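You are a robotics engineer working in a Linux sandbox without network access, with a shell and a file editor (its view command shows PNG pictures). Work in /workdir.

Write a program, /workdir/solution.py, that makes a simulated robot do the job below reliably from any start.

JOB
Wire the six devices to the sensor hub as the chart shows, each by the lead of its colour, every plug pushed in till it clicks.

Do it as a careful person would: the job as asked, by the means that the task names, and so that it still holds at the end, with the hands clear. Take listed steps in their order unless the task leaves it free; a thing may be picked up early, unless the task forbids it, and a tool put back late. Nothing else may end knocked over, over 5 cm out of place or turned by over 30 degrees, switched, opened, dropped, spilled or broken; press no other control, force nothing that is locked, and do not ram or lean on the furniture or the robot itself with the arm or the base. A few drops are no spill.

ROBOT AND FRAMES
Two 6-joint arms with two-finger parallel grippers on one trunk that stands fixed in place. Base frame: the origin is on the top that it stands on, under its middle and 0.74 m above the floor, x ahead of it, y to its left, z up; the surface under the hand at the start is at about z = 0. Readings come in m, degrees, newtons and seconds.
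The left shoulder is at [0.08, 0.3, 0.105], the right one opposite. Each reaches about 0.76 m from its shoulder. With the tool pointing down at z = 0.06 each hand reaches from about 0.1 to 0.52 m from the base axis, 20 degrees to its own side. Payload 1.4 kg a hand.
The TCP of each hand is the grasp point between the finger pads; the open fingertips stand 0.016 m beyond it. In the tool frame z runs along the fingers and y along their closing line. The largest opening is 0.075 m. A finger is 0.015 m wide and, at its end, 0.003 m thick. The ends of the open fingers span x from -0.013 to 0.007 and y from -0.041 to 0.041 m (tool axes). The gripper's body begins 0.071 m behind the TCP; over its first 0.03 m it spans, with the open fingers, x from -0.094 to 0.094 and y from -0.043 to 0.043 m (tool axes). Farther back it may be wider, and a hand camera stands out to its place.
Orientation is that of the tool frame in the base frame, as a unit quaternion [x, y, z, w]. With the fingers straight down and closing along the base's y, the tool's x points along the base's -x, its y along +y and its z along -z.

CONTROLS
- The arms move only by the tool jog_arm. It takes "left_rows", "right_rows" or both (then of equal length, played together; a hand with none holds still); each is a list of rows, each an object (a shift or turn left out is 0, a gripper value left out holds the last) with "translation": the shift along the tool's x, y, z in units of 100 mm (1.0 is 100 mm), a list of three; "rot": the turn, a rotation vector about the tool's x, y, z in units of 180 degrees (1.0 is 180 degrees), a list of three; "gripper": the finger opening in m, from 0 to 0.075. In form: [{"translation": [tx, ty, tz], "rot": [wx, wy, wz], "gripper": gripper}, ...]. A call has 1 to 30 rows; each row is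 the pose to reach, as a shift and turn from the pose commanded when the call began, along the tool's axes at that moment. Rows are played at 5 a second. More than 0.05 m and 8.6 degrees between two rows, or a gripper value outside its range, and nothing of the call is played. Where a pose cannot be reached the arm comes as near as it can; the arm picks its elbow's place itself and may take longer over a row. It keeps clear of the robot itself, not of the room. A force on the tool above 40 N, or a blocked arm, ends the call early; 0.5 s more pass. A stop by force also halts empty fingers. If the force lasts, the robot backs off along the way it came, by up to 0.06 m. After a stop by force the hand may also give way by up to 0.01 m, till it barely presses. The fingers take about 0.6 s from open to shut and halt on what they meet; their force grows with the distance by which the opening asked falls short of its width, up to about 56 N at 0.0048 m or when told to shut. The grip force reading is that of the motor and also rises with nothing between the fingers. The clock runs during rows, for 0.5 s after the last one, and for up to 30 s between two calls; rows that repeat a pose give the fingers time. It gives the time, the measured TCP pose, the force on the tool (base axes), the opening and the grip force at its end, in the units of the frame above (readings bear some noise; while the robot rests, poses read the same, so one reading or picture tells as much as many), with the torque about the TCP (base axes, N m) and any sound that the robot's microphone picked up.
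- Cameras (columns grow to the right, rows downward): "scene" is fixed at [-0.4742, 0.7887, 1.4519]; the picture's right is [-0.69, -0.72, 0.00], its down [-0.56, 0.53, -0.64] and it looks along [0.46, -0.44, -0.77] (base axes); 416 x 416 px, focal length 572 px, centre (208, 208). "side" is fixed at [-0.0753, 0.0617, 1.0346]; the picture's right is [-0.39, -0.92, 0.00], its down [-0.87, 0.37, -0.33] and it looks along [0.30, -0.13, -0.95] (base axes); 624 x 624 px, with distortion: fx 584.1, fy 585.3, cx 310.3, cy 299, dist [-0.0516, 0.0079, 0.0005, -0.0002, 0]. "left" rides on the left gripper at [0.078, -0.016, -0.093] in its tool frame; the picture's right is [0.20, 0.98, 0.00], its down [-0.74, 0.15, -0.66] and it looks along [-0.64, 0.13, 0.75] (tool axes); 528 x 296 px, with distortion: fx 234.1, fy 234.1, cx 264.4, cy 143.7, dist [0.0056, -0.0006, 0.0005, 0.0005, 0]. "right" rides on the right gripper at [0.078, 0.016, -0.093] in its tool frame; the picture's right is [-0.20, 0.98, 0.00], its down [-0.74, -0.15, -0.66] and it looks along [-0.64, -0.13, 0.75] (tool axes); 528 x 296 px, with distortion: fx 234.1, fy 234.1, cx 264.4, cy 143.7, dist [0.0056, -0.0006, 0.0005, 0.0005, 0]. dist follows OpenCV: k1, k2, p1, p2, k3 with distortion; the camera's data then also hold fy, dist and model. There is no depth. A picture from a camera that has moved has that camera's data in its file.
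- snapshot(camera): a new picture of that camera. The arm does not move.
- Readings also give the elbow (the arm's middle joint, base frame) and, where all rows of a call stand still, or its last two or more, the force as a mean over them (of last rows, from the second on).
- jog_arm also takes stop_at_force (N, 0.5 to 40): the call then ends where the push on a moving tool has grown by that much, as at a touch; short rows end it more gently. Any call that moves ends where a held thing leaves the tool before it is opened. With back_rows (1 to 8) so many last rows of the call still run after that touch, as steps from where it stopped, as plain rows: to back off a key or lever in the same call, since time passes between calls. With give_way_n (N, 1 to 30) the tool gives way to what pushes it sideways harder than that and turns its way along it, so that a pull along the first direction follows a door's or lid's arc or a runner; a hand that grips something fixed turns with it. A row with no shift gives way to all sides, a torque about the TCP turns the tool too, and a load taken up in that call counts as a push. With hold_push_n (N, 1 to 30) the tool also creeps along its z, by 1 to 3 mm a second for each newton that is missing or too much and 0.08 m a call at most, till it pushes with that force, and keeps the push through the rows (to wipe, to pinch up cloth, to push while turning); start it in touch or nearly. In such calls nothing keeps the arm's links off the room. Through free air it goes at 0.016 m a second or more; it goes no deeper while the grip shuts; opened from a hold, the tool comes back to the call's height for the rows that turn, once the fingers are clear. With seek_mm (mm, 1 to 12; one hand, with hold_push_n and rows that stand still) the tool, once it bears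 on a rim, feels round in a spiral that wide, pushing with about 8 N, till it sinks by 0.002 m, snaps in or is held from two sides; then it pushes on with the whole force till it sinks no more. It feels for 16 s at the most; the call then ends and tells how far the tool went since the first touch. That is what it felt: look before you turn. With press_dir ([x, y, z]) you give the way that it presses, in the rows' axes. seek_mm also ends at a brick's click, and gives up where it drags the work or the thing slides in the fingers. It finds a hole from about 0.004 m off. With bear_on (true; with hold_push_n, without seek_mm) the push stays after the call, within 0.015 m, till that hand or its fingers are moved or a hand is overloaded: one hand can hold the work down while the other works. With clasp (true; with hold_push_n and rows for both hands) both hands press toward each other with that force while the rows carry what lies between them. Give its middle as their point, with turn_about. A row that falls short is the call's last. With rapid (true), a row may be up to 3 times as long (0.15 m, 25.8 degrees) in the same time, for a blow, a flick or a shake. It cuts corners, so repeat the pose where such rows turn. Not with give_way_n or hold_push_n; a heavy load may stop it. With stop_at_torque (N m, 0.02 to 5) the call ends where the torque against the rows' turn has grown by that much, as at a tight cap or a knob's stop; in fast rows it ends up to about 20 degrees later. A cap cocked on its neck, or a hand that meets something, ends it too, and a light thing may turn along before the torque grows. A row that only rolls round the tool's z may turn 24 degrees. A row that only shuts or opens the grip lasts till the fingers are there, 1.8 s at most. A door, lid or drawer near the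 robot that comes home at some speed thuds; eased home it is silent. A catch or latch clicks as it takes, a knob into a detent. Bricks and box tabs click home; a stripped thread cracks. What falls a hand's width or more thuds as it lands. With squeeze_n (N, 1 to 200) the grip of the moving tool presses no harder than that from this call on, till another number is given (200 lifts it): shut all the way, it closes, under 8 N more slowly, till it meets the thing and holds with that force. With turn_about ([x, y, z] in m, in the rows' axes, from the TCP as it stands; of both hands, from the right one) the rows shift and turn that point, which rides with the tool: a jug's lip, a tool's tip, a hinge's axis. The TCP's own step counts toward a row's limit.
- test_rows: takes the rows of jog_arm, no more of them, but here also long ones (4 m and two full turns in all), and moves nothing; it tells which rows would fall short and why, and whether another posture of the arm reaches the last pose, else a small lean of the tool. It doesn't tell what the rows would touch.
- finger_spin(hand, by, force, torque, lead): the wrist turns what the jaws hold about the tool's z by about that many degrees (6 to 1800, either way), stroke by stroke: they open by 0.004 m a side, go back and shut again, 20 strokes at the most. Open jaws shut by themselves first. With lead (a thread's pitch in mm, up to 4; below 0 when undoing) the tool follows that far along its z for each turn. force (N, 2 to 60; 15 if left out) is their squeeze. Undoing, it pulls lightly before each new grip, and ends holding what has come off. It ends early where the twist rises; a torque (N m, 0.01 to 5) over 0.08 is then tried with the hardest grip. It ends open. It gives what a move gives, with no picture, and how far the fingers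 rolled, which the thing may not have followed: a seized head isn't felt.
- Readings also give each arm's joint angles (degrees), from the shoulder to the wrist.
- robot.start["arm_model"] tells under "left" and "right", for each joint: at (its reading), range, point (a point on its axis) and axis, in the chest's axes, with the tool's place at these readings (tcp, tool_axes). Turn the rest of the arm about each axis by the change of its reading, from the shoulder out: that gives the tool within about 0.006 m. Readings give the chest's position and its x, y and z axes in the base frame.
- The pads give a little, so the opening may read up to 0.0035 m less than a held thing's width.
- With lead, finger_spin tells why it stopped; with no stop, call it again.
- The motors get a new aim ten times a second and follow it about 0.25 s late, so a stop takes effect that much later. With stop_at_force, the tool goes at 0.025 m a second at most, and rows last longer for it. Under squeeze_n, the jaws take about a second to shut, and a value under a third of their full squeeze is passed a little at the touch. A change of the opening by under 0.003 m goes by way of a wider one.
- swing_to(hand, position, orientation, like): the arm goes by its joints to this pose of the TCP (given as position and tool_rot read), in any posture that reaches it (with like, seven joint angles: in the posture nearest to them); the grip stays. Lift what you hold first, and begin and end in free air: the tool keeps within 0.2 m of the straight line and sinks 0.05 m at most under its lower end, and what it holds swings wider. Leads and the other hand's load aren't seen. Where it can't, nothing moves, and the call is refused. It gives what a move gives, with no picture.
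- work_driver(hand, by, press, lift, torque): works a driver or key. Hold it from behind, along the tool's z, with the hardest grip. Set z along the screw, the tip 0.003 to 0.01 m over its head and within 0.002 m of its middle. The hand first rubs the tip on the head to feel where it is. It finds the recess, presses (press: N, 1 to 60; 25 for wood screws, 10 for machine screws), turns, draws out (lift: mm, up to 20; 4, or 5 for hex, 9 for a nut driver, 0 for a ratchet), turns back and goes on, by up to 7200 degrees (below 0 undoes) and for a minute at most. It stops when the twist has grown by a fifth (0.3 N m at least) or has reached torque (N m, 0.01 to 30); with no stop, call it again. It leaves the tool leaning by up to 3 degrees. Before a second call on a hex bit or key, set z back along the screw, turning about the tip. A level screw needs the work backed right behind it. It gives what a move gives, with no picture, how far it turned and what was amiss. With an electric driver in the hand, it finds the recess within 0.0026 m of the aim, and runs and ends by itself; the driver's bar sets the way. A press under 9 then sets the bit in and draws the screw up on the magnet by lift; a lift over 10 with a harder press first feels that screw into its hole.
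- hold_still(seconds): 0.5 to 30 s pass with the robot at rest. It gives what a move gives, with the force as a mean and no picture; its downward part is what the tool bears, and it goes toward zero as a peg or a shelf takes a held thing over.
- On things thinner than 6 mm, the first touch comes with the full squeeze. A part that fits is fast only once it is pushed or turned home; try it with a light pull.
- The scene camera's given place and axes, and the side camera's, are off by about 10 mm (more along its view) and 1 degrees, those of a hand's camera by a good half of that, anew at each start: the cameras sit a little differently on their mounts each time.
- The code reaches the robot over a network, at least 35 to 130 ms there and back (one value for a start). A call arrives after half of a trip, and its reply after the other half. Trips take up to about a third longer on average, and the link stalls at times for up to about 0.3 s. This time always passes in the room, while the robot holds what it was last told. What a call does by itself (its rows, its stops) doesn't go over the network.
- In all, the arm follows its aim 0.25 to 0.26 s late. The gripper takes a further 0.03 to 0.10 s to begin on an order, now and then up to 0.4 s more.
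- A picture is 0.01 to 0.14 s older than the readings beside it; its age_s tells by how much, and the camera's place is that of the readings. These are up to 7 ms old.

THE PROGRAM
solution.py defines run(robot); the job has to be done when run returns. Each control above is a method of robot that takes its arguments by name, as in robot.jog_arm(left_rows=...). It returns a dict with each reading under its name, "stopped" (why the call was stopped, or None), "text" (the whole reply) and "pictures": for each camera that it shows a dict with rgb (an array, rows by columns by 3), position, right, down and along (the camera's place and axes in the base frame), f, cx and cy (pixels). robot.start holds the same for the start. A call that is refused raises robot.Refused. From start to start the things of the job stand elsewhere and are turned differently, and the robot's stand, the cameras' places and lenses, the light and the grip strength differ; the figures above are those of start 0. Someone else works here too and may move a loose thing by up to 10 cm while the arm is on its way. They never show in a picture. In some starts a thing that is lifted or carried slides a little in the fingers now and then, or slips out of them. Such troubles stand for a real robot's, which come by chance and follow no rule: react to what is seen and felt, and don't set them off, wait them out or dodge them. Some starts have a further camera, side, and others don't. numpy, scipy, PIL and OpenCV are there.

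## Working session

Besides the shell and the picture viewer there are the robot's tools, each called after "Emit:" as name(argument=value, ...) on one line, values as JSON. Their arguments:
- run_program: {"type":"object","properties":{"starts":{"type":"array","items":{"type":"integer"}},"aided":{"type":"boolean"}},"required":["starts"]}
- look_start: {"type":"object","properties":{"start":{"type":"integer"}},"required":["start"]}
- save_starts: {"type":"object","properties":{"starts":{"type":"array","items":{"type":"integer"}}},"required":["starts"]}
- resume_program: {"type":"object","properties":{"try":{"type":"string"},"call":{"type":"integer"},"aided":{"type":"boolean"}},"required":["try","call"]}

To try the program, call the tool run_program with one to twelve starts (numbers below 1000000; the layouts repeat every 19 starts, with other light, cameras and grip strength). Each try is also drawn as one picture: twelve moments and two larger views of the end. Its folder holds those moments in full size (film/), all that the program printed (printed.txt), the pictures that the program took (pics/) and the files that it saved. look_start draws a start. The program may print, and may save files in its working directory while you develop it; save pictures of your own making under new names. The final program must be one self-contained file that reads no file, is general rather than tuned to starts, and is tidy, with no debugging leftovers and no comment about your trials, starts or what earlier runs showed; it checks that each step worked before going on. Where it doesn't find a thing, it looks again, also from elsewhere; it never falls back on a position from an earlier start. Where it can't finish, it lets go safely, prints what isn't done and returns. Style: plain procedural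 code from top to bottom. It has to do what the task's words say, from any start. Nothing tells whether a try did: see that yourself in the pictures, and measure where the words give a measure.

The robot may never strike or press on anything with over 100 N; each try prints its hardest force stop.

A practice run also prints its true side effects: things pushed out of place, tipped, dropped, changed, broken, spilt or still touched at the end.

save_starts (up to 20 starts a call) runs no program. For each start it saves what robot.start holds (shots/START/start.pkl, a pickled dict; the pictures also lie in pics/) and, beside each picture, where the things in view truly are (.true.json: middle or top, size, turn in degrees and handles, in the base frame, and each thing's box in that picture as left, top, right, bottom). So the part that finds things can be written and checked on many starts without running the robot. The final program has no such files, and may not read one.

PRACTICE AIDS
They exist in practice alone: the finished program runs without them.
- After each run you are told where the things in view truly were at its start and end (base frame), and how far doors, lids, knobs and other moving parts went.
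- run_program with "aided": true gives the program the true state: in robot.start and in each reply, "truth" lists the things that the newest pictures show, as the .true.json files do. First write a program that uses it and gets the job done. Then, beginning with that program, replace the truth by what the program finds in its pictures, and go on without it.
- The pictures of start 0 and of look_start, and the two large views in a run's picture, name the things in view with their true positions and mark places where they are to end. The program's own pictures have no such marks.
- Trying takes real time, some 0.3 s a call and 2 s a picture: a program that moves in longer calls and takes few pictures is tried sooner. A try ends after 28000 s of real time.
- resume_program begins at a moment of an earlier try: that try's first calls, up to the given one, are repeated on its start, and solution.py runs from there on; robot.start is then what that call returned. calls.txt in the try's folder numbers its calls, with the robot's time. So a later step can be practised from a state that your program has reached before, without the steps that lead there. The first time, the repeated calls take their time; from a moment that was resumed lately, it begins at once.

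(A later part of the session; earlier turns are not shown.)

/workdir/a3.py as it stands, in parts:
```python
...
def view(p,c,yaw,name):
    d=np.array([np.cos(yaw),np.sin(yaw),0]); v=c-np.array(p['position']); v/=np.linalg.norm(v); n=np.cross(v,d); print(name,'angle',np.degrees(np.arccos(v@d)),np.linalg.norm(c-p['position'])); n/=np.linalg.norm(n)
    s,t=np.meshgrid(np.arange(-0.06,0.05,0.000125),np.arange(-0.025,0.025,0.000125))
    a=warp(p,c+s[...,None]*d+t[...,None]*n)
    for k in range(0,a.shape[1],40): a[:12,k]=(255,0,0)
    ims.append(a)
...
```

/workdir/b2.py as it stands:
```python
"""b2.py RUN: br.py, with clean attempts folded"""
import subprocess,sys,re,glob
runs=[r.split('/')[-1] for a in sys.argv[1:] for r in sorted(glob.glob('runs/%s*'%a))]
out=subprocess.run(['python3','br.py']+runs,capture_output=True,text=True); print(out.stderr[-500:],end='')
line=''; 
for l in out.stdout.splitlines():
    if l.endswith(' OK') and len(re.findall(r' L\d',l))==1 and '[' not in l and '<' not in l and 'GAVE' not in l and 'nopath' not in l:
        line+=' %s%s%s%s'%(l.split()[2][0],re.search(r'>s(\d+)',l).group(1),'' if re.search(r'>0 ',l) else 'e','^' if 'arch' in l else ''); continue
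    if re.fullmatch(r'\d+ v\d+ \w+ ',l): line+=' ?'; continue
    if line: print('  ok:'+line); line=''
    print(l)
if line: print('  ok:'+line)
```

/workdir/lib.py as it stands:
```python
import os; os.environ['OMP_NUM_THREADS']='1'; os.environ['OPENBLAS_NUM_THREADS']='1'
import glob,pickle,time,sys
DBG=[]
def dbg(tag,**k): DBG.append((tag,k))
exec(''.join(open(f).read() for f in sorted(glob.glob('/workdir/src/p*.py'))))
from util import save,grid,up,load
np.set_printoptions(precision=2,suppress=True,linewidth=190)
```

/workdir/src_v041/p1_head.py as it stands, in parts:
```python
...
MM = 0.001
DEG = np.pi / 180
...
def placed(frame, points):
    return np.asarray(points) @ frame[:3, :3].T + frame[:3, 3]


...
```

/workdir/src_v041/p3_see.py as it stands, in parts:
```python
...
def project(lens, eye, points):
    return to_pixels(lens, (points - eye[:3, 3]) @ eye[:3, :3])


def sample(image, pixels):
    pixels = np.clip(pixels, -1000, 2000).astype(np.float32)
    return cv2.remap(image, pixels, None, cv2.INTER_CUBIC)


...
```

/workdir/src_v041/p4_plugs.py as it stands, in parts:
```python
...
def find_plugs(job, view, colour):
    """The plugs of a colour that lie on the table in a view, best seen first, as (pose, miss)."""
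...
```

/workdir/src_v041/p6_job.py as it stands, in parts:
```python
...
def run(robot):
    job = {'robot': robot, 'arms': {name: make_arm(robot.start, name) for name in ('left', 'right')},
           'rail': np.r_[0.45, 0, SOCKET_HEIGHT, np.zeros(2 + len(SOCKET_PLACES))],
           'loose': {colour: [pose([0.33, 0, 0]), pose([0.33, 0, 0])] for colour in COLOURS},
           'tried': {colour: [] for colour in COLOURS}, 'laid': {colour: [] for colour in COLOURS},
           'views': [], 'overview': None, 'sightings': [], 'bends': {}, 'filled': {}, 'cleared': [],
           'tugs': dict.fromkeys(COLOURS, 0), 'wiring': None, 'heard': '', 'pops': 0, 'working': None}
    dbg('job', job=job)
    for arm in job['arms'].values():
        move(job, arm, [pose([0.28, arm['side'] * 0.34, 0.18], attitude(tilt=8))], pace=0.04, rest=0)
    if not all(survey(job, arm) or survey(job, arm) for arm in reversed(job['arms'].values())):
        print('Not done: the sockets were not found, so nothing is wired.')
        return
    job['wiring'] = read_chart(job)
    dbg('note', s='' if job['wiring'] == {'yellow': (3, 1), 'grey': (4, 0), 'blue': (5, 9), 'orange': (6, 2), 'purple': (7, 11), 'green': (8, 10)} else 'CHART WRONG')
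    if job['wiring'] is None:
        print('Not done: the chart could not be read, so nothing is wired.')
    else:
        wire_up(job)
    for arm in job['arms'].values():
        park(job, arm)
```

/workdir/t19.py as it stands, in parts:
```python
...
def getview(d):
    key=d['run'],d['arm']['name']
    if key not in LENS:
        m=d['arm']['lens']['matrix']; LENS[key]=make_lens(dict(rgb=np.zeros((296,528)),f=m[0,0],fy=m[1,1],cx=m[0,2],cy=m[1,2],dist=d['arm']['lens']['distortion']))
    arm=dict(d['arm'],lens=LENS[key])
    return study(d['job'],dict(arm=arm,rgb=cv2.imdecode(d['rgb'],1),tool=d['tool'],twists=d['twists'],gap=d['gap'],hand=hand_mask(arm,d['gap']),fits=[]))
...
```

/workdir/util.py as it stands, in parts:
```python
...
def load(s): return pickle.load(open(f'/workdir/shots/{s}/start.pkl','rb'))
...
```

View /workdir/v/t.png

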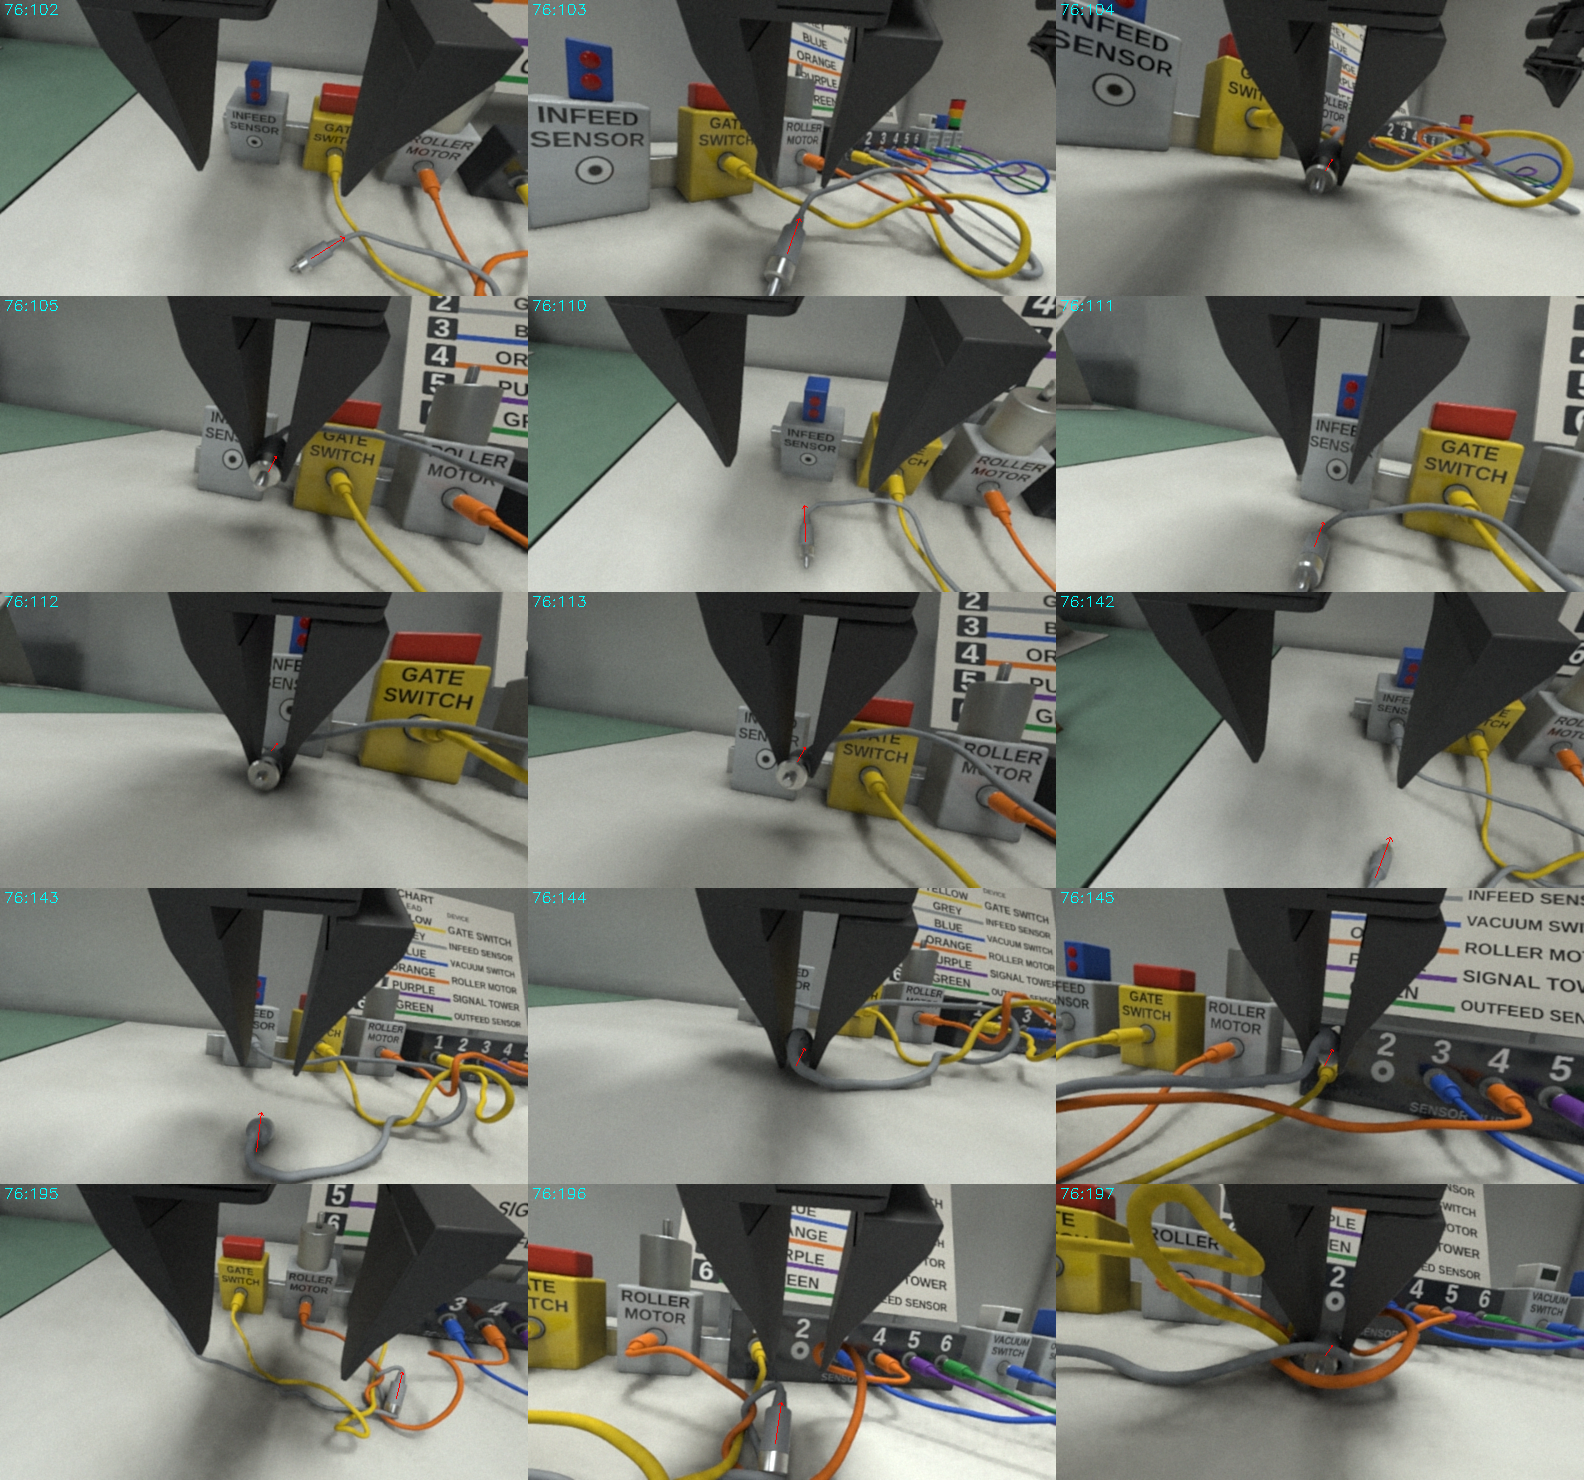

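```bash
cd /workdir && cat src/p4_plugs.py; cat t19.py; grep -n "def study" -A32 src/p3_see.py
```

```text
# ---------------------------------------------------------------- plugs

def colour_maps(rgb, plain):
    """How much each pixel looks like each lead. plain marks what is mostly white ground."""
    image = cv2.GaussianBlur(rgb.astype(np.float32), (0, 0), 0.5) + 2
    light = image.mean(2)
    glare = image.max(2) > 251
    plain = plain & (np.ptp(image, axis=2) < 0.3 * image.max(2))
    white = np.percentile(light[plain], 70)
    lit = plain & (light > 0.6 * white)
    if (lit & ~glare).sum() > 500:
        lit &= ~glare
    image /= np.median((image / light[..., None])[lit], axis=0)
    hue, saturation, value = cv2.split(cv2.cvtColor(image / white, cv2.COLOR_RGB2HSV))
    maps = {}
    for colour, (own_hue, own_saturation) in HUES.items():
        off = np.abs((hue - own_hue + 180) % 360 - 180)
        maps[colour] = (np.clip((14 - off) / 4, 0, 1) * np.clip((value - 0.1) / 0.06, 0, 1)
                        * np.clip((saturation / own_saturation - 0.1) / 0.8, 0, 1))
    vivid = ndimage.binary_dilation((saturation > 0.27) & (value > 0.12), iterations=2)
    soft = cv2.GaussianBlur(image, (0, 0), 0.7) + 6
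    blueness = np.log(2 * soft[..., 2] / (soft[..., 0] + soft[..., 1]))
    ground = (plain & ~vivid & ~glare & (value > 0.45) & (np.abs(blueness) < 0.05)).astype(np.float32)
    blueness -= cv2.GaussianBlur(blueness * ground, (0, 0), 18) / (cv2.GaussianBlur(ground, (0, 0), 18) + 0.01)
    blueness *= (~vivid & ~glare) * np.clip((value - 0.2) / 0.08, 0, 1)
    fullest = np.clip(ndimage.maximum_filter(cv2.GaussianBlur(blueness, (0, 0), 2), 13), 0.05, 0.12)
    maps['grey'] = np.clip((blueness / fullest - 0.2) / 0.6, 0, 1)
    return maps, vivid


def study(job, view):
    """Add to a view its rays, where they meet the table, and its colour maps."""
    eye = view['eye'] = eye_of(view)
    view['rays'] = view['arm']['lens']['rays'] @ eye[:3, :3].T
    view['range'] = (PLUG_RADIUS - eye[2, 3]) / np.minimum(view['rays'][..., 2], -0.001)
    view['ground'] = eye[:3, 3] + view['rays'] * view['range'][..., None]
    ahead, aside = np.moveaxis(view['ground'][..., :2] - job['rail'][:2], 2, 0)
    view['table'] = ((ahead < np.where(np.abs(aside) < RAIL_SPANS[-1] + 0.02, -8 * MM, 0.04))
                     & (view['ground'][..., 0] > 0.1) & (-ROOM_RIGHT < aside) & (aside < 0.7)
                     & (view['range'] < 0.42) & ~view['hand'])
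    view['maps'], view['vivid'] = colour_maps(view['rgb'], view['table'] if view['table'].mean() > 0.05
                                              else ~view['hand'])
    return view


def outline_distance(rays, origin, plug, parts):
    """How far each ray passes outside the outline of a plug's parts (below 0: inside)."""
    axis, offset = plug[:3, 0], origin - plug[:3, 3]
    across = offset - (offset @ axis) * axis
    lean, dot = rays @ axis, rays @ across
    sin2 = np.maximum(1 - lean * lean, 1e-6)
    sin, cos = np.sqrt(sin2), np.maximum(np.abs(lean), 1e-3)
    square = np.maximum(across @ across - dot * dot / sin2, 1e-12)
    low, high, radius = parts.T[..., None]
    beyond = np.abs(offset @ axis - dot / sin2 * lean - (low + high) / 2) - (high - low) / 2
    rise = np.maximum(beyond, 0) * sin / cos
    radial = np.sqrt(square + rise * rise)
    sideways = (radial - radius) * radial / np.sqrt(square + (rise / cos) ** 2)
    return np.maximum(sideways, beyond * sin - radius * cos).min(0)


def plug_patch(view, colour, plug, margin):
    """The pixels within margin of a plug's outline: what they show, and which tell nothing about it."""
    origin = view['eye'][:3, 3]
    towards = plug[:3, 3] - origin
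    distance = np.linalg.norm(towards)
    near = view['rays'] @ towards > distance * np.cos(0.045 / distance)
    near[near] = outline_distance(view['rays'][near], origin, plug, np.vstack([PLUG_SLEEVE, PLUG_METAL])) < margin
    seen, others = view['maps'][colour][near], view['vivid'][near]
    if colour != 'grey':
        others = np.max([view['maps'][other][near] for other in COLOURS if other != colour], 0) > 0.4
    unsure = outline_distance(view['rays'][near], origin, plug, CABLE_ROOM) < 0
    if colour == 'grey':
        unsure |= outline_distance(view['rays'][near], origin, plug, PLUG_METAL) < MM
    unsure &= outline_distance(view['rays'][near], origin, plug, PLUG_SLEEVE[1:]) > 0
    ends = project(view['arm']['lens'], view['eye'], placed(plug, [[-0.022, 0, 0], [0.012, 0, 0]]))
    return {'rays': view['rays'][near], 'origin': origin, 'seen': seen, 'hidden': view['hand'][near] | others | unsure,
            'pixel': (towards @ view['eye'][:3, 2]) / view['arm']['lens']['matrix'][0, 0],
            'framed': bool((ends > 0).all() and (ends < near.shape[::-1]).all())}


def plug_misses(patch, plug, bloat=0.0):
    """The plug's coloured outline as it would look in a patch, and how the patch differs."""
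    outside = outline_distance(patch['rays'], patch['origin'], plug, PLUG_SLEEVE)
    if (plug[:3, 3] - patch['origin']) @ plug[:3, 0] < 0:
        outside = np.maximum(outside, -outline_distance(patch['rays'], patch['origin'], plug, PLUG_METAL))
    drawn = 1 / (1 + np.exp(np.clip((outside / patch['pixel'] - bloat) / 0.55, -30, 30)))
    return drawn, (drawn - patch['seen']) * ~patch['hidden']


def fit_plug(views, colour, guess, spread):
    """Fit a plug's pose to views: (pose, share of its outline that disagrees).

    spread is how far it may be from guess: along, aside, up, yaw, and dip about one of its ends.
    """
    def posed(values):
        along, aside, up, yaw, dip = values[:5] * spread
        rise = PLUG_FOOT * (np.hypot(dip, DEG) - DEG)
        return guess @ level([along, aside, up + rise], yaw) @ pose(axes=turned([0, dip, 0]))

    def residuals(values):
        misses = np.concatenate([plug_misses(patch, posed(values), 0.4 * values[5])[1] for patch in patches])
        return np.r_[misses / (1 + (misses / 0.5) ** 2) ** 0.25, 1.5 * values]

    values = np.zeros(6)
    for margin in (7 * MM, 4 * MM):
        patches = [plug_patch(view, colour, posed(values), margin) for view in views]
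        values = least_squares(residuals, values, method='lm', x_scale='jac', max_nfev=15, xtol=1e-3, ftol=1e-3).x
    patch = plug_patch(views[-1], colour, posed(values), 4 * MM)
    drawn, misses = plug_misses(patch, posed(values), 0.4 * values[5])
    shown = drawn[~patch['hidden']].sum()
    if not patch['framed'] or shown < max(20, 0.45 * drawn.sum()):
        return posed(values), np.inf
    return posed(values), (misses ** 2).sum() / shown


def same_plug(one, other):
    along, aside, _ = np.abs((other[:3, 3] - one[:3, 3]) @ one[:3, :3])
    return along < 0.036 and aside < 0.011


def is_seated(job, view, colour, plug):
    """Whether what looks like a lying plug is something on the rail, seen from above."""
    origin = view['eye'][:3, 3]
    spot = origin + (plug[:3, 3] - origin) * (origin[2] - SOCKET_HEIGHT) / (origin[2] - plug[2, 3])
    sockets = [socket for socket, own in job['filled'].items() if own == colour]
    seats = socket_points(job['rail'])[sockets] - [0.022, 0, 0]
    ahead, aside = (placed(plug, [[0, 0, 0], [-0.03, 0, 0]])[:, :2] - job['rail'][:2]).T
    return (((ahead > -4 * MM) & (np.abs(aside) < RAIL_SPANS[-1] - 0.03)).any()
            or any(np.linalg.norm((spot - seat) * (0.6, 1, 1)) < 0.012 for seat in seats))


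def find_plugs(job, view, colour):
    """The plugs of a colour that lie on the table in a view, best seen first, as (pose, miss)."""
    lens, shade = view['arm']['lens'], view['maps'][colour] * ~view['hand']
    depth = view['range'] * lens['rays'][..., 2]
    radius = ndimage.distance_transform_edt(cv2.GaussianBlur(shade, (0, 0), 1) > 0.5) * depth / lens['matrix'][0, 0]
    peaks = (radius > 3.6 * MM) & (radius < 16 * MM) & (radius == ndimage.maximum_filter(radius, 9)) & view['table']
    spots, found = [], []
    for spot in view['ground'][peaks][np.argsort(-radius[peaks])]:
        if len(spots) < 8 and all(np.linalg.norm(spot - other) > 0.009 for other in spots):
            spots.append(spot)
    for spot in spots:
        patch = plug_patch(view, colour, level(spot, 0), 0.035)
        stride = 1 + len(patch['seen']) // 1500
        patch.update({key: patch[key][::stride] for key in ('rays', 'seen', 'hidden')}, pixel=2 * patch['pixel'])
        guesses = [[level(spot, yaw) @ pose([ahead, 0, 0]) for ahead in (0, 3 * MM, 7 * MM)]
                   for yaw in np.arange(0, 360, 12) * DEG]
        misses = np.array([[(plug_misses(patch, guess)[1] ** 2).sum() for guess in row] for row in guesses])
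        best = misses.min(1)
        dips = [k for k in np.argsort(best) if best[k] <= min(best[k - 1], best[(k + 1) % len(best)])]
        found += [fit_plug([view], colour, guesses[k][misses[k].argmin()], LYING_SPREAD) for k in dips[:2]]
    plugs = []
    for plug, miss in sorted(found, key=lambda fit: fit[1] - 0.04 * fit[0][0, 0]):
        if miss < 0.33 and not is_seated(job, view, colour, plug) and not any(same_plug(p, plug) for p, _ in plugs):
            plugs.append((plug, miss))
    return plugs


# score the grey detector
from show import *
from multiprocessing import Pool
data=pickle.load(open('t18.pkl','rb'))
LENS={}
def getview(d):
    key=d['run'],d['arm']['name']
    if key not in LENS:
        m=d['arm']['lens']['matrix']; LENS[key]=make_lens(dict(rgb=np.zeros((296,528)),f=m[0,0],fy=m[1,1],cx=m[0,2],cy=m[1,2],dist=d['arm']['lens']['distortion']))
    arm=dict(d['arm'],lens=LENS[key])
    return study(d['job'],dict(arm=arm,rgb=cv2.imdecode(d['rgb'],1),tool=d['tool'],twists=d['twists'],gap=d['gap'],hand=hand_mask(arm,d['gap']),fits=[]))
def one(i):
    d=data[i]; v=getview(d); fits=find_plugs(d['job'],v,'grey')
    ts=[t for t in d['truth'] if t['name']=='grey plug' and t['centre'][2]<0.028]
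    res=[]; ERR=[]
    for p,m in fits:
        e=min([np.linalg.norm((p[:3,3]-t['centre'])[:2]) for t in ts],default=9)
        res.append((m,e,p))
        if e<0.018:
            t=min(ts,key=lambda t:np.linalg.norm((p[:3,3]-t['centre'])[:2])); ERR.append((m,(p[:3,3]-t['centre'])@p[:3,0],(p[:3,3]-t['centre'])@p[:3,1],(yaw_of(p)/DEG-t['yaw'])%180-90,yaw_of(p)/DEG,i,*p[:2,3]))
    vis=[]
    for t in ts:
        px=project(v['arm']['lens'],v['eye'],np.array(t['centre'])).round().astype(int)
        if 25<px[0]<503 and 20<px[1]<276 and v['table'][px[1],px[0]]:
            vis.append((min([m for p,m in fits if np.linalg.norm((p[:3,3]-t['centre'])[:2])<0.018],default=9),t['centre']))
    return res,vis,ERR
if __name__=='__main__':
    with Pool(2) as p: R=p.map(one,range(len(data)),8)
    E=np.array(sum([r[2] for r in R],[])); R=[r[:2] for r in R]
    print('along sd %.1f mean %.1f aside sd %.1f yaw sd %.1f; >6mm %d; backward %d'%(E[:,1].std()/MM,E[:,1].mean()/MM,E[:,2].std()/MM,E[:,3].std(),(np.abs(E[:,1]-E[:,1].mean())>0.006).sum(),(np.abs(E[:,4])>120).sum()))
    pickle.dump(R,open('t19.pkl','wb'))
    F=np.array([(m,e) for r,_ in R for m,e,_ in r]); T=np.array([m for _,v in R for m,_ in v])
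    for lo,hi in ((0,.1),(.1,.2),(.2,.33)):
        s=(F[:,0]>=lo)&(F[:,0]<hi); print('miss',lo,hi,'true',(F[s,1]<0.018).sum(),'false',(F[s,1]>=0.018).sum())
    print('visible',len(T),'good',(T<0.2).sum(),'poor',((T>=0.2)&(T<1)).sum(),'missed',(T>1).sum())
    import collections
    print('false',collections.Counter(data[i]['run'][1:].replace('_start',':') for i,(r,_) in enumerate(R) for m,e,_ in r if e>=0.018).most_common(12))
    print('missed',collections.Counter(data[i]['run'][1:].replace('_start',':') for i,(_,v) in enumerate(R) for m,_ in v if m>0.2).most_common(12))
```

```bash
cd /workdir && cat t18.py; sed -n 1,60p show.py; python3 b2.py 041_start76 | grep -E '^(1033|1129|1545|2182|2248) ' | cut -c1-200
```

```text
# collect views from above in which grey was searched
from show import *
data=[]
for d in sorted(glob.glob('runs/03[12]_*')+glob.glob('runs/02[68]_*')):
    run=d.split('/')[1]
    V,end=getviews(run); L,st,_=loadrun(run); n=-1; C=[(t,blob) for tag,t,c,blob in pickle.load(open(d+'/check.pkl','rb')) if tag=='checkpoint']
    ks=[]
    for tag,t,c,k,truth in L:
        if tag=='look': n+=1
        if tag=='search' and k['colour']=='grey': ks.append(n)
    if len(ks)>25: ks=ks[:10]+ks[10::max(1,len(ks)//15)]
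    for k in ks:
        v=V[k]; job=pickle.loads([b for t,b in C if t<=v['t']][-1])[0]
        lens=dict(v['arm']['lens']); lens.pop('rays'); 
        data.append(dict(run=run,k=k,rgb=cv2.imencode('.png',v['rgb'])[1],arm=dict(v['arm'],lens=lens),tool=v['tool'],twists=v['twists'],gap=v['gap'],truth=v['truth'],job=dict(rail=v['rail'],filled=job['filled'])))
pickle.dump(data,open('t18.pkl','wb')); print(len(data))
"""show.py RUN [from to]: digest of a dev log"""
from lib import *
def loadrun(run):
    d=(glob.glob(f'/workdir/runs/{run}') or glob.glob(f'/workdir/runs/{run}*'))[0]; return pickle.load(open(d+'/log.pkl','rb'))
def P(T): return '%.0f,%.0f,%.1f y%.0f p%.0f'%(*(T[:3,3]*1e3),yaw_of(T)/DEG,np.arcsin(T[2,0])/DEG)
def tr(truth,col,T):
    ts=[t for t in truth or [] if t['name']==col+' plug']
    if not ts: return ''
    t=min(ts,key=lambda t:np.linalg.norm(t['centre']-T[:3,3])); return ' err %s y%.0f tilt%s'%(((T[:3,3]-t['centre'])*1e3).round(1),(yaw_of(T)/DEG-t['yaw'])%180-90,t['tilt'])
def digest(run,t0=0,t1=1e9,skip=('move','reply','look','sockets','extra')):
    L,st,job=loadrun(run); col=''; n=-1
    for tag,t,c,d,truth in L:
        if tag=='look': n+=1
        col=d.get('colour',col)
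        if not t0<=t<=t1: continue
        if tag=='reply':
            ex={k[:60]:str(v)[:60] for k,v in d['extra'].items() if not k.startswith('stop') and not (k=='heard' and v=='snap')}
            if d['stopped'] or ex: print('%.0f'%t,c,'REPLY',(d['stopped'] or '')[:85],ex or '',d['left_ft_force'] if d['stopped'] else '',d['right_ft_force'] if d['stopped'] else '')
        if tag=='stopped':
            if not d['why']: print('%.0f'%t,c,'OUT OF REACH',d['text'][-150:])
            continue
        if tag in skip: continue
        h='%.0f c%d v%d %s'%(t,c,n,tag)
        if tag=='move': print(h,d['arm'][0],(d['goal'][:3,3]*1e3).round(),'off',(d['off'][:3]*1e3).round(1),(d['off'][3:]/DEG).round(1),'rest',d['rest'],'T' if d['touching'] else '')
        elif tag=='sockets': print(h,{int(k):tuple((v[1:]*1e3).round(1).tolist()) for k,v in d['offsets'].items()},(d['rail'][:2]*1e3).round(1))
        elif tag=='search': print(h,col,[P(p)+' m%.2f'%m+tr(truth,col,p) for p,m in d['plugs']])
        elif tag in('hover','joint'): print(h,P(d['plug']),'m%.2f'%d['miss'],tr(truth,col,d['plug']))
        elif tag=='held': print(h,(d['held'][:3,3]*1e3).round(1),'p%.1f'%(np.arctan2(d['held'][2,0],-d['held'][0,0])/DEG),'y%.1f'%(d['held'][1,0]/DEG),'m%.2f'%d['miss'],tr(truth,col,d['plug']))
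        elif tag=='lined': print(h,d['socket'],((d['tip']-d['target'])*1e3).round(1),'roll',d['roll'],tr(truth,col,d['plug']))
        elif tag=='push': print(h,d['force'],(d['tip']*1e3).round(1),d['heard'].strip())
        elif tag=='choice': print(h,col,d['socket'],P(d['plug']))
        elif tag=='tips': print(h,d['arm'],(d['shift']*1e3).round(1),d['miss'].round(1))
        elif tag=='grip': print(h,d['gap'],d['ok'])
        elif tag=='no path': print(h,(d['goal'][:3,3]*1e3).round())
        else: print(h,{k:(v.round(3).tolist() if isinstance(v,np.ndarray) else v) for k,v in d.items()})
def getviews(run):
    L,st,job=loadrun(run); V=[]
    for tag,t,c,d,truth in L:
        if tag=='look':
            arm=dict(job['arms'][d['arm']],errors=d['errors'],mount=d['mount'])
            V.append(dict(arm=arm,rgb=cv2.imdecode(np.frombuffer(d['png'],np.uint8),1),tool=d['tool'],twists=d['twists'],gap=d['gap'],rail=d['rail'],truth=truth,t=t,fits=[],hand=hand_mask(arm,d['gap'])))
        elif V and tag in('hover','held'): V[-1]['fits'].append((tag,d))
        elif V and tag=='search': V[-1]['fits']+=[(tag,dict(plug=p,miss=m,colour=d['colour'])) for p,m in d['plugs']]
    return V,job
def draw(v,k='',f=1.0,crop=None):
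    im=v['rgb'].copy(); im=up(im,f) if f!=1 else im
    for tag,d in v['fits']:
        e=(project(v['arm']['lens'],eye_of(v),placed(d['plug'],[[-0.014,0,0],[0.025,0,0]]))+0.5)*f-0.5
        cv2.arrowedLine(im,tuple(e[0].round().astype(int)),tuple(e[1].round().astype(int)),(255,0,0),1)
    if crop: im=im[int(crop[1]*f):int(crop[3]*f),int(crop[0]*f):int(crop[2]*f)]
    im=np.ascontiguousarray(im[::-1,::-1]); cv2.putText(im,str(k),(3,14),0,0.5,(0,255,255),1); return im
if __name__=='__main__':
    a=sys.argv
    if len(a)>2 and a[2]=='v':
        V,job=getviews(a[1]); save('t',grid([draw(V[int(k)],k) for k in a[3:]],2 if len(a)<9 else 3))
    elif len(a)>4: digest(a[1],float(a[2]),float(a[3]),skip=a[4].split(','))
    else: digest(a[1],*map(float,a[2:4]))
1033 v102 grey 325,297 y-49 m0.11 >s0 l hov103 m0.11 p6/27 E0,42,44,52,74,67,58>0 G2.1 m0.78 A-0.0 m0.85 L106:1/10/15 [1066 blocked]/7 A0.7 m0.82 L108:9/13/16/17 [1092 blocked]/11 L109:11/14/17/17 dow
1129 v110 grey 357,375 y10 m0.22 >s0 l hov111 m0.30 p-9/0 E37,50,52,60,82,111>0 G8.0 m0.32 A3.1 m0.74 L114:9/16/18 [1158 blocked]/12 A2.6 m0.69 L116:12/15/17 L117:10/15/17/18 [1197 blocked]/13 L118:11
1545 v142 grey 266,394 y-19 m0.04 >s4 l hov143 m0.31 p4/-27 E0,35,42>0 G1.0 m0.52 A0.9 minf L146:6/8/10 A4.8 m0.37 L148:5/7/10 L149:7/9/12 L150:5/7/10 A3.0 m0.35 L152:6/8/10 L153:6/8/10 down(315,146,1
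2182 v195 grey 324,97 y-20 m0.10 >s4 l hov196 m0.21 p8/-44 E25,54,52,55,81,53,42>0 G2.2 m0.53 A-2.0 minf L199:7/16/21/23 [2217 blocked]/16 TUG5/6 TUG15/20 down(397,69,12,0)
2248 v200 grey 355,99 y7 m0.16 >s4 l hov201 m0.13 p3/-27 E14,51,52,60,82,147>0 G2.7 minf A1.6 m0.74 L204:19/22/25/26 [2282 blocked]/21 A5.6 m0.57 L206:18/20
```

```bash
cd /workdir && sed -e "s/glob.glob('runs\/03\[12\]_\*')+glob.glob('runs\/02\[68\]_\*')/glob.glob('runs\/03[1278]_*')+glob.glob('runs\/028_*')+glob.glob('runs\/041_*')/; s/if len(ks)>25: ks=ks\[:10\]+ks\[10::max(1,len(ks)\/\/15)\]/if len(ks)>50: ks=ks[:10]+ks[10::max(1,len(ks)\/\/40)]/; s/t18.pkl/t32.pkl/" t18.py > t32.py && time python3 t32.py
cat > t33.py <<'E'
# grey detector incl. direction
from t19 import *
import t19
data=t19.data=pickle.load(open('t32.pkl','rb'))
def heading(d,t):
    lead=[k for k in d['truth'] if k['name']=='grey lead']
    a=np.array([np.cos((t['yaw']+90)*DEG),np.sin((t['yaw']+90)*DEG)])
    for c in (lead[0]['corners'] if lead else []):
        o=np.array(c[:2])-t['centre'][:2]
        if 0.017<abs(o@a)<0.032 and abs(o[0]*a[1]-o[1]*a[0])<0.005: return -np.sign(o@a)*a
def one(i):
    d=data[i]; v=getview(d); fits=find_plugs(d['job'],v,'grey')
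    ts=[t for t in d['truth'] or [] if t['name']=='grey plug' and t['centre'][2]<0.028]
    res=[]
    for p,m in fits:
        e=min([np.linalg.norm((p[:3,3]-t['centre'])[:2]) for t in ts],default=9); c=np.nan
        if e<0.02:
            h=heading(d,min(ts,key=lambda t:np.linalg.norm((p[:3,3]-t['centre'])[:2])))
            if h is not None: c=h@p[:2,0]
        res.append((m,e,c,p))
    vis=[]
    for t in ts:
        px=project(v['arm']['lens'],v['eye'],np.array(t['centre'])).round().astype(int)
        if 25<px[0]<503 and 20<px[1]<276 and v['table'][px[1],px[0]]:
            vis.append(min([m for p,m in fits if np.linalg.norm((p[:3,3]-t['centre'])[:2])<0.02],default=9))
    return res,vis
if __name__=='__main__':
    with Pool(2) as p: R=p.map(one,range(len(data)),8)
    pickle.dump(R,open('t33.pkl','wb'))
    F=np.array([(m,e,c,p[0,0],i) for i,(r,_) in enumerate(R) for m,e,c,p in r]); T=np.array([m for _,v in R for m in v])
    for lo,hi in ((-1,.1),(.1,.2),(.2,.5)):
        s=(F[:,0]>=lo)&(F[:,0]<hi); t=s&(F[:,1]<0.02)
        print('miss',lo,hi,'true',t.sum(),'right way',(t&(F[:,2]>0.7)).sum(),'reversed',(t&(F[:,2]<-0.7)).sum(),'askew',(t&(np.abs(F[:,2])<=0.7)).sum(),'false',(s&~t).sum())
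    print('visible',len(T),'good',(T<0.2).sum(),'poor',((T>=0.2)&(T<1)).sum(),'missed',(T>1).sum())
    print('reversed',[(int(f[4]),data[int(f[4])]['run'][1:].replace('_start',':'),round(f[0],2)) for f in F if f[2]<-0.7])
E
time python3 t33.py
```

```text
496
miss -1 0.1 true 306 right way 292 reversed 0 askew 0 false 2
miss 0.1 0.2 true 72 right way 30 reversed 5 askew 0 false 3
miss 0.2 0.5 true 25 right way 9 reversed 4 askew 2 false 23
visible 406 good 356 poor 24 missed 26
reversed [(36, '28:32', np.float64(0.15)), (108, '31:26', np.float64(0.2)), (110, '31:26', np.float64(0.22)), (451, '41:76', np.float64(0.15)), (453, '41:76', np.float64(0.22)), (473, '41:76', np.float64(0.19)), (474, '41:76', np.float64(0.31)), (477, '41:76', np.float64(0.2)), (486, '41:76', np.float64(0.16))]
real	1m10.450s
user	1m6.302s
sys	0m2.950s

real	1m10.161s
user	2m12.335s
sys	0m2.150s
```

```bash
cd /workdir && grep -n "def sample" -A8 src/p3_see.py; grep -n "def project" -A14 src/p3_see.py; cat > t34.py <<'E'
from t33 import *
def trailing(view, colour, plug):
    reach, turn = np.mgrid[11:24:3, -90:91:6] * np.array([MM, DEG])[:, None, None]
    shade, shown = (view['maps'][colour] * ~view['hand']).astype(np.float32), []
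    for way in (-1, 1):
        fan = np.dstack([way * (0.022 + reach * np.cos(turn)) - 3 * MM, reach * np.sin(turn), 0 * turn])
        shown.append(sample(shade, project(view['arm']['lens'], view['eye'], placed(plug, fan))).max(1).mean())
    return shown
R=pickle.load(open('t33.pkl','rb')); out=[]
for i,(r,_) in enumerate(R):
    if r:
        v=getview(data[i])
        for m,e,c,p in r: out.append((i,m,e,c,*trailing(v,'grey',p)))
O=np.array(out); D=O[:,4]-O[:,5]
for name,s in (('right',O[:,3]>0.7),('rev',O[:,3]<-0.7),('unknown',np.isnan(O[:,3])&(O[:,2]<0.02)),('false',O[:,2]>=0.02)):
    print(name,s.sum(),np.histogram(D[s],[-1.1,-.6,-.3,-.1,.1,.3,.6,1.1])[0],'back',np.histogram(O[s,4],[0,.1,.3,.5,.8,1.1])[0])
print(O[(O[:,3]>0.7)&(D<0.1)]); print(O[O[:,3]<-0.7]); print(O[np.isnan(O[:,3])&(O[:,2]<0.02)&(D<0.1)])
E
python3 t34.py
```

```text
36:def sample(image, pixels):
37-    pixels = np.clip(pixels, -1000, 2000).astype(np.float32)
38-    return cv2.remap(image, pixels, None, cv2.INTER_CUBIC)
39-
40-
41-def eye_of(view):
42-    """Where the camera stood for a view, by the present knowledge of its arm."""
43-    return nudged(view['tool'], view['twists'] @ view['arm']['errors']) @ view['arm']['mount']
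44-
32:def project(lens, eye, points):
33-    return to_pixels(lens, (points - eye[:3, 3]) @ eye[:3, :3])
34-
35-
36-def sample(image, pixels):
37-    pixels = np.clip(pixels, -1000, 2000).astype(np.float32)
38-    return cv2.remap(image, pixels, None, cv2.INTER_CUBIC)
39-
40-
41-def eye_of(view):
42-    """Where the camera stood for a view, by the present knowledge of its arm."""
43-    return nudged(view['tool'], view['twists'] @ view['arm']['errors']) @ view['arm']['mount']
44-
45-
46-def hand_mask(arm, gap):
right 331 [  5   5   7  32  19  34 229] back [ 23  15  21  33 239]
rev 9 [2 1 2 1 0 0 3] back [2 1 3 0 3]
unknown 61 [ 7  7  2 13  5  4 23] back [ 9  6  3  8 35]
false 28 [ 2  0  0  3  3  4 16] back [ 2  1  1  2 22]
[[ 13.     0.01   0.01   1.     0.     0.  ]
 [ 20.     0.09   0.01   1.     1.02   1.03]
 [ 23.     0.03   0.01   1.     0.     0.  ]
 [ 28.     0.03   0.     1.     0.02   0.  ]
 [ 28.     0.03   0.     1.     0.09   0.  ]
 [ 32.     0.02   0.01   1.     0.04   0.  ]
 [ 34.     0.01   0.     1.     0.     0.17]
 [ 44.     0.07   0.01   1.     1.03   0.97]
 [ 45.     0.12   0.01   1.     1.03   1.03]
 [ 56.     0.09   0.     1.     0.82   0.94]
 [ 59.     0.19   0.     1.     0.54   1.02]
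 [ 62.     0.21   0.01   1.     0.41   1.03]
 [ 65.     0.22   0.     1.     0.41   1.03]
 [ 70.     0.18   0.     1.     0.4    1.03]
 [ 72.     0.15   0.01   1.     0.1    0.  ]
 [ 90.     0.08   0.     1.     0.     0.02]
 [162.     0.1    0.01   0.89   0.92   0.91]
 [164.     0.13   0.01   0.88   0.63   0.86]
 [166.     0.1    0.01   0.89   0.67   0.92]
 [168.     0.11   0.01   0.89   0.71   0.87]
 [170.     0.12   0.01   0.92   0.55   1.02]
 [172.     0.08   0.01   0.93   0.66   0.96]
 [174.     0.09   0.01   0.91   0.51   1.02]
 [176.     0.11   0.01   0.93   0.74   1.02]
 [180.     0.13   0.     1.     1.01   1.02]
 [181.     0.03   0.     1.     0.01   0.  ]
 [189.     0.04   0.     1.     0.02   0.04]
 [215.     0.06   0.01   1.     0.     0.05]
 [220.     0.09   0.01   1.     1.01   1.02]
 [226.     0.2    0.01   1.     1.02   1.02]
 [298.     0.01   0.01   1.     0.     0.  ]
 [305.     0.12   0.     1.     1.02   1.01]
 [315.     0.01   0.     1.     0.01   0.  ]
 [315.     0.02   0.     1.     0.     0.  ]
 [329.     0.02   0.01   1.     0.06   0.06]
 [334.     0.05   0.     1.     0.54   0.9 ]
 [336.     0.02   0.     1.     0.     0.  ]
 [344.     0.03   0.     1.     0.02   0.  ]
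 [351.     0.19   0.     1.     1.02   1.01]
 [356.     0.03   0.     1.     0.01   0.  ]
 [377.     0.17   0.01   1.     1.02   1.02]
 [382.     0.08   0.01   0.95   0.23   0.31]
 [411.     0.11   0.01   1.     0.61   0.6 ]
 [456.     0.23   0.01   1.     0.     0.6 ]
 [470.     0.3    0.01   0.99   0.08   0.  ]
 [472.     0.3    0.     0.99   0.     1.01]
 [475.     0.26   0.     1.     0.05   0.02]
 [476.     0.25   0.     1.     0.     1.03]
 [487.     0.04   0.     1.     0.12   0.02]]
[[ 36.     0.15   0.01  -0.77   0.     0.  ]
 [108.     0.2    0.01  -1.     0.31   0.53]
 [110.     0.22   0.01  -1.     0.44   0.84]
 [451.     0.15   0.02  -1.     0.02   1.04]
 [453.     0.22   0.02  -1.     0.21   1.04]
 [473.     0.19   0.02  -0.99   1.03   0.  ]
 [474.     0.31   0.02  -1.     1.02   0.01]
 [477.     0.2    0.02  -0.99   1.02   0.02]
 [486.     0.16   0.02  -1.     0.47   0.65]]
[[ 17.     0.16   0.      nan   1.06   1.04]
 [ 18.     0.16   0.      nan   1.03   1.01]
 [ 40.     0.15   0.01    nan   1.01   1.01]
 [ 52.     0.28   0.01    nan   0.01   1.01]
 [ 54.     0.26   0.01    nan   1.02   1.04]
 [ 55.     0.16   0.      nan   0.23   1.03]
 [ 79.     0.16   0.01    nan   0.03   1.03]
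 [ 80.     0.14   0.01    nan   0.09   1.03]
 [ 81.     0.13   0.01    nan   0.13   1.04]
 [163.     0.13   0.01    nan   0.67   0.99]
 [165.     0.12   0.01    nan   0.81   0.83]
 [167.     0.12   0.01    nan   0.72   0.84]
 [263.     0.32   0.01    nan   1.04   1.03]
 [264.     0.22   0.      nan   0.     0.  ]
 [268.     0.18   0.      nan   1.02   1.05]
 [269.     0.2    0.      nan   0.65   1.03]
 [270.     0.27   0.01    nan   0.63   1.08]
 [276.     0.2    0.      nan   0.59   1.04]
 [278.     0.23   0.      nan   1.01   1.04]
 [381.     0.1    0.01    nan   0.24   0.22]
 [383.     0.09   0.01    nan   0.49   0.55]
 [384.     0.1    0.01    nan   0.32   0.28]
 [385.     0.06   0.01    nan   0.22   0.57]
 [450.     0.13   0.01    nan   0.     1.03]
 [452.     0.11   0.02    nan   0.01   1.07]
 [463.     0.3    0.01    nan   0.04   0.24]
 [464.     0.04   0.      nan   0.     0.  ]
 [469.     0.19   0.01    nan   0.     0.58]
 [484.     0.13   0.01    nan   0.27   0.8 ]]
```

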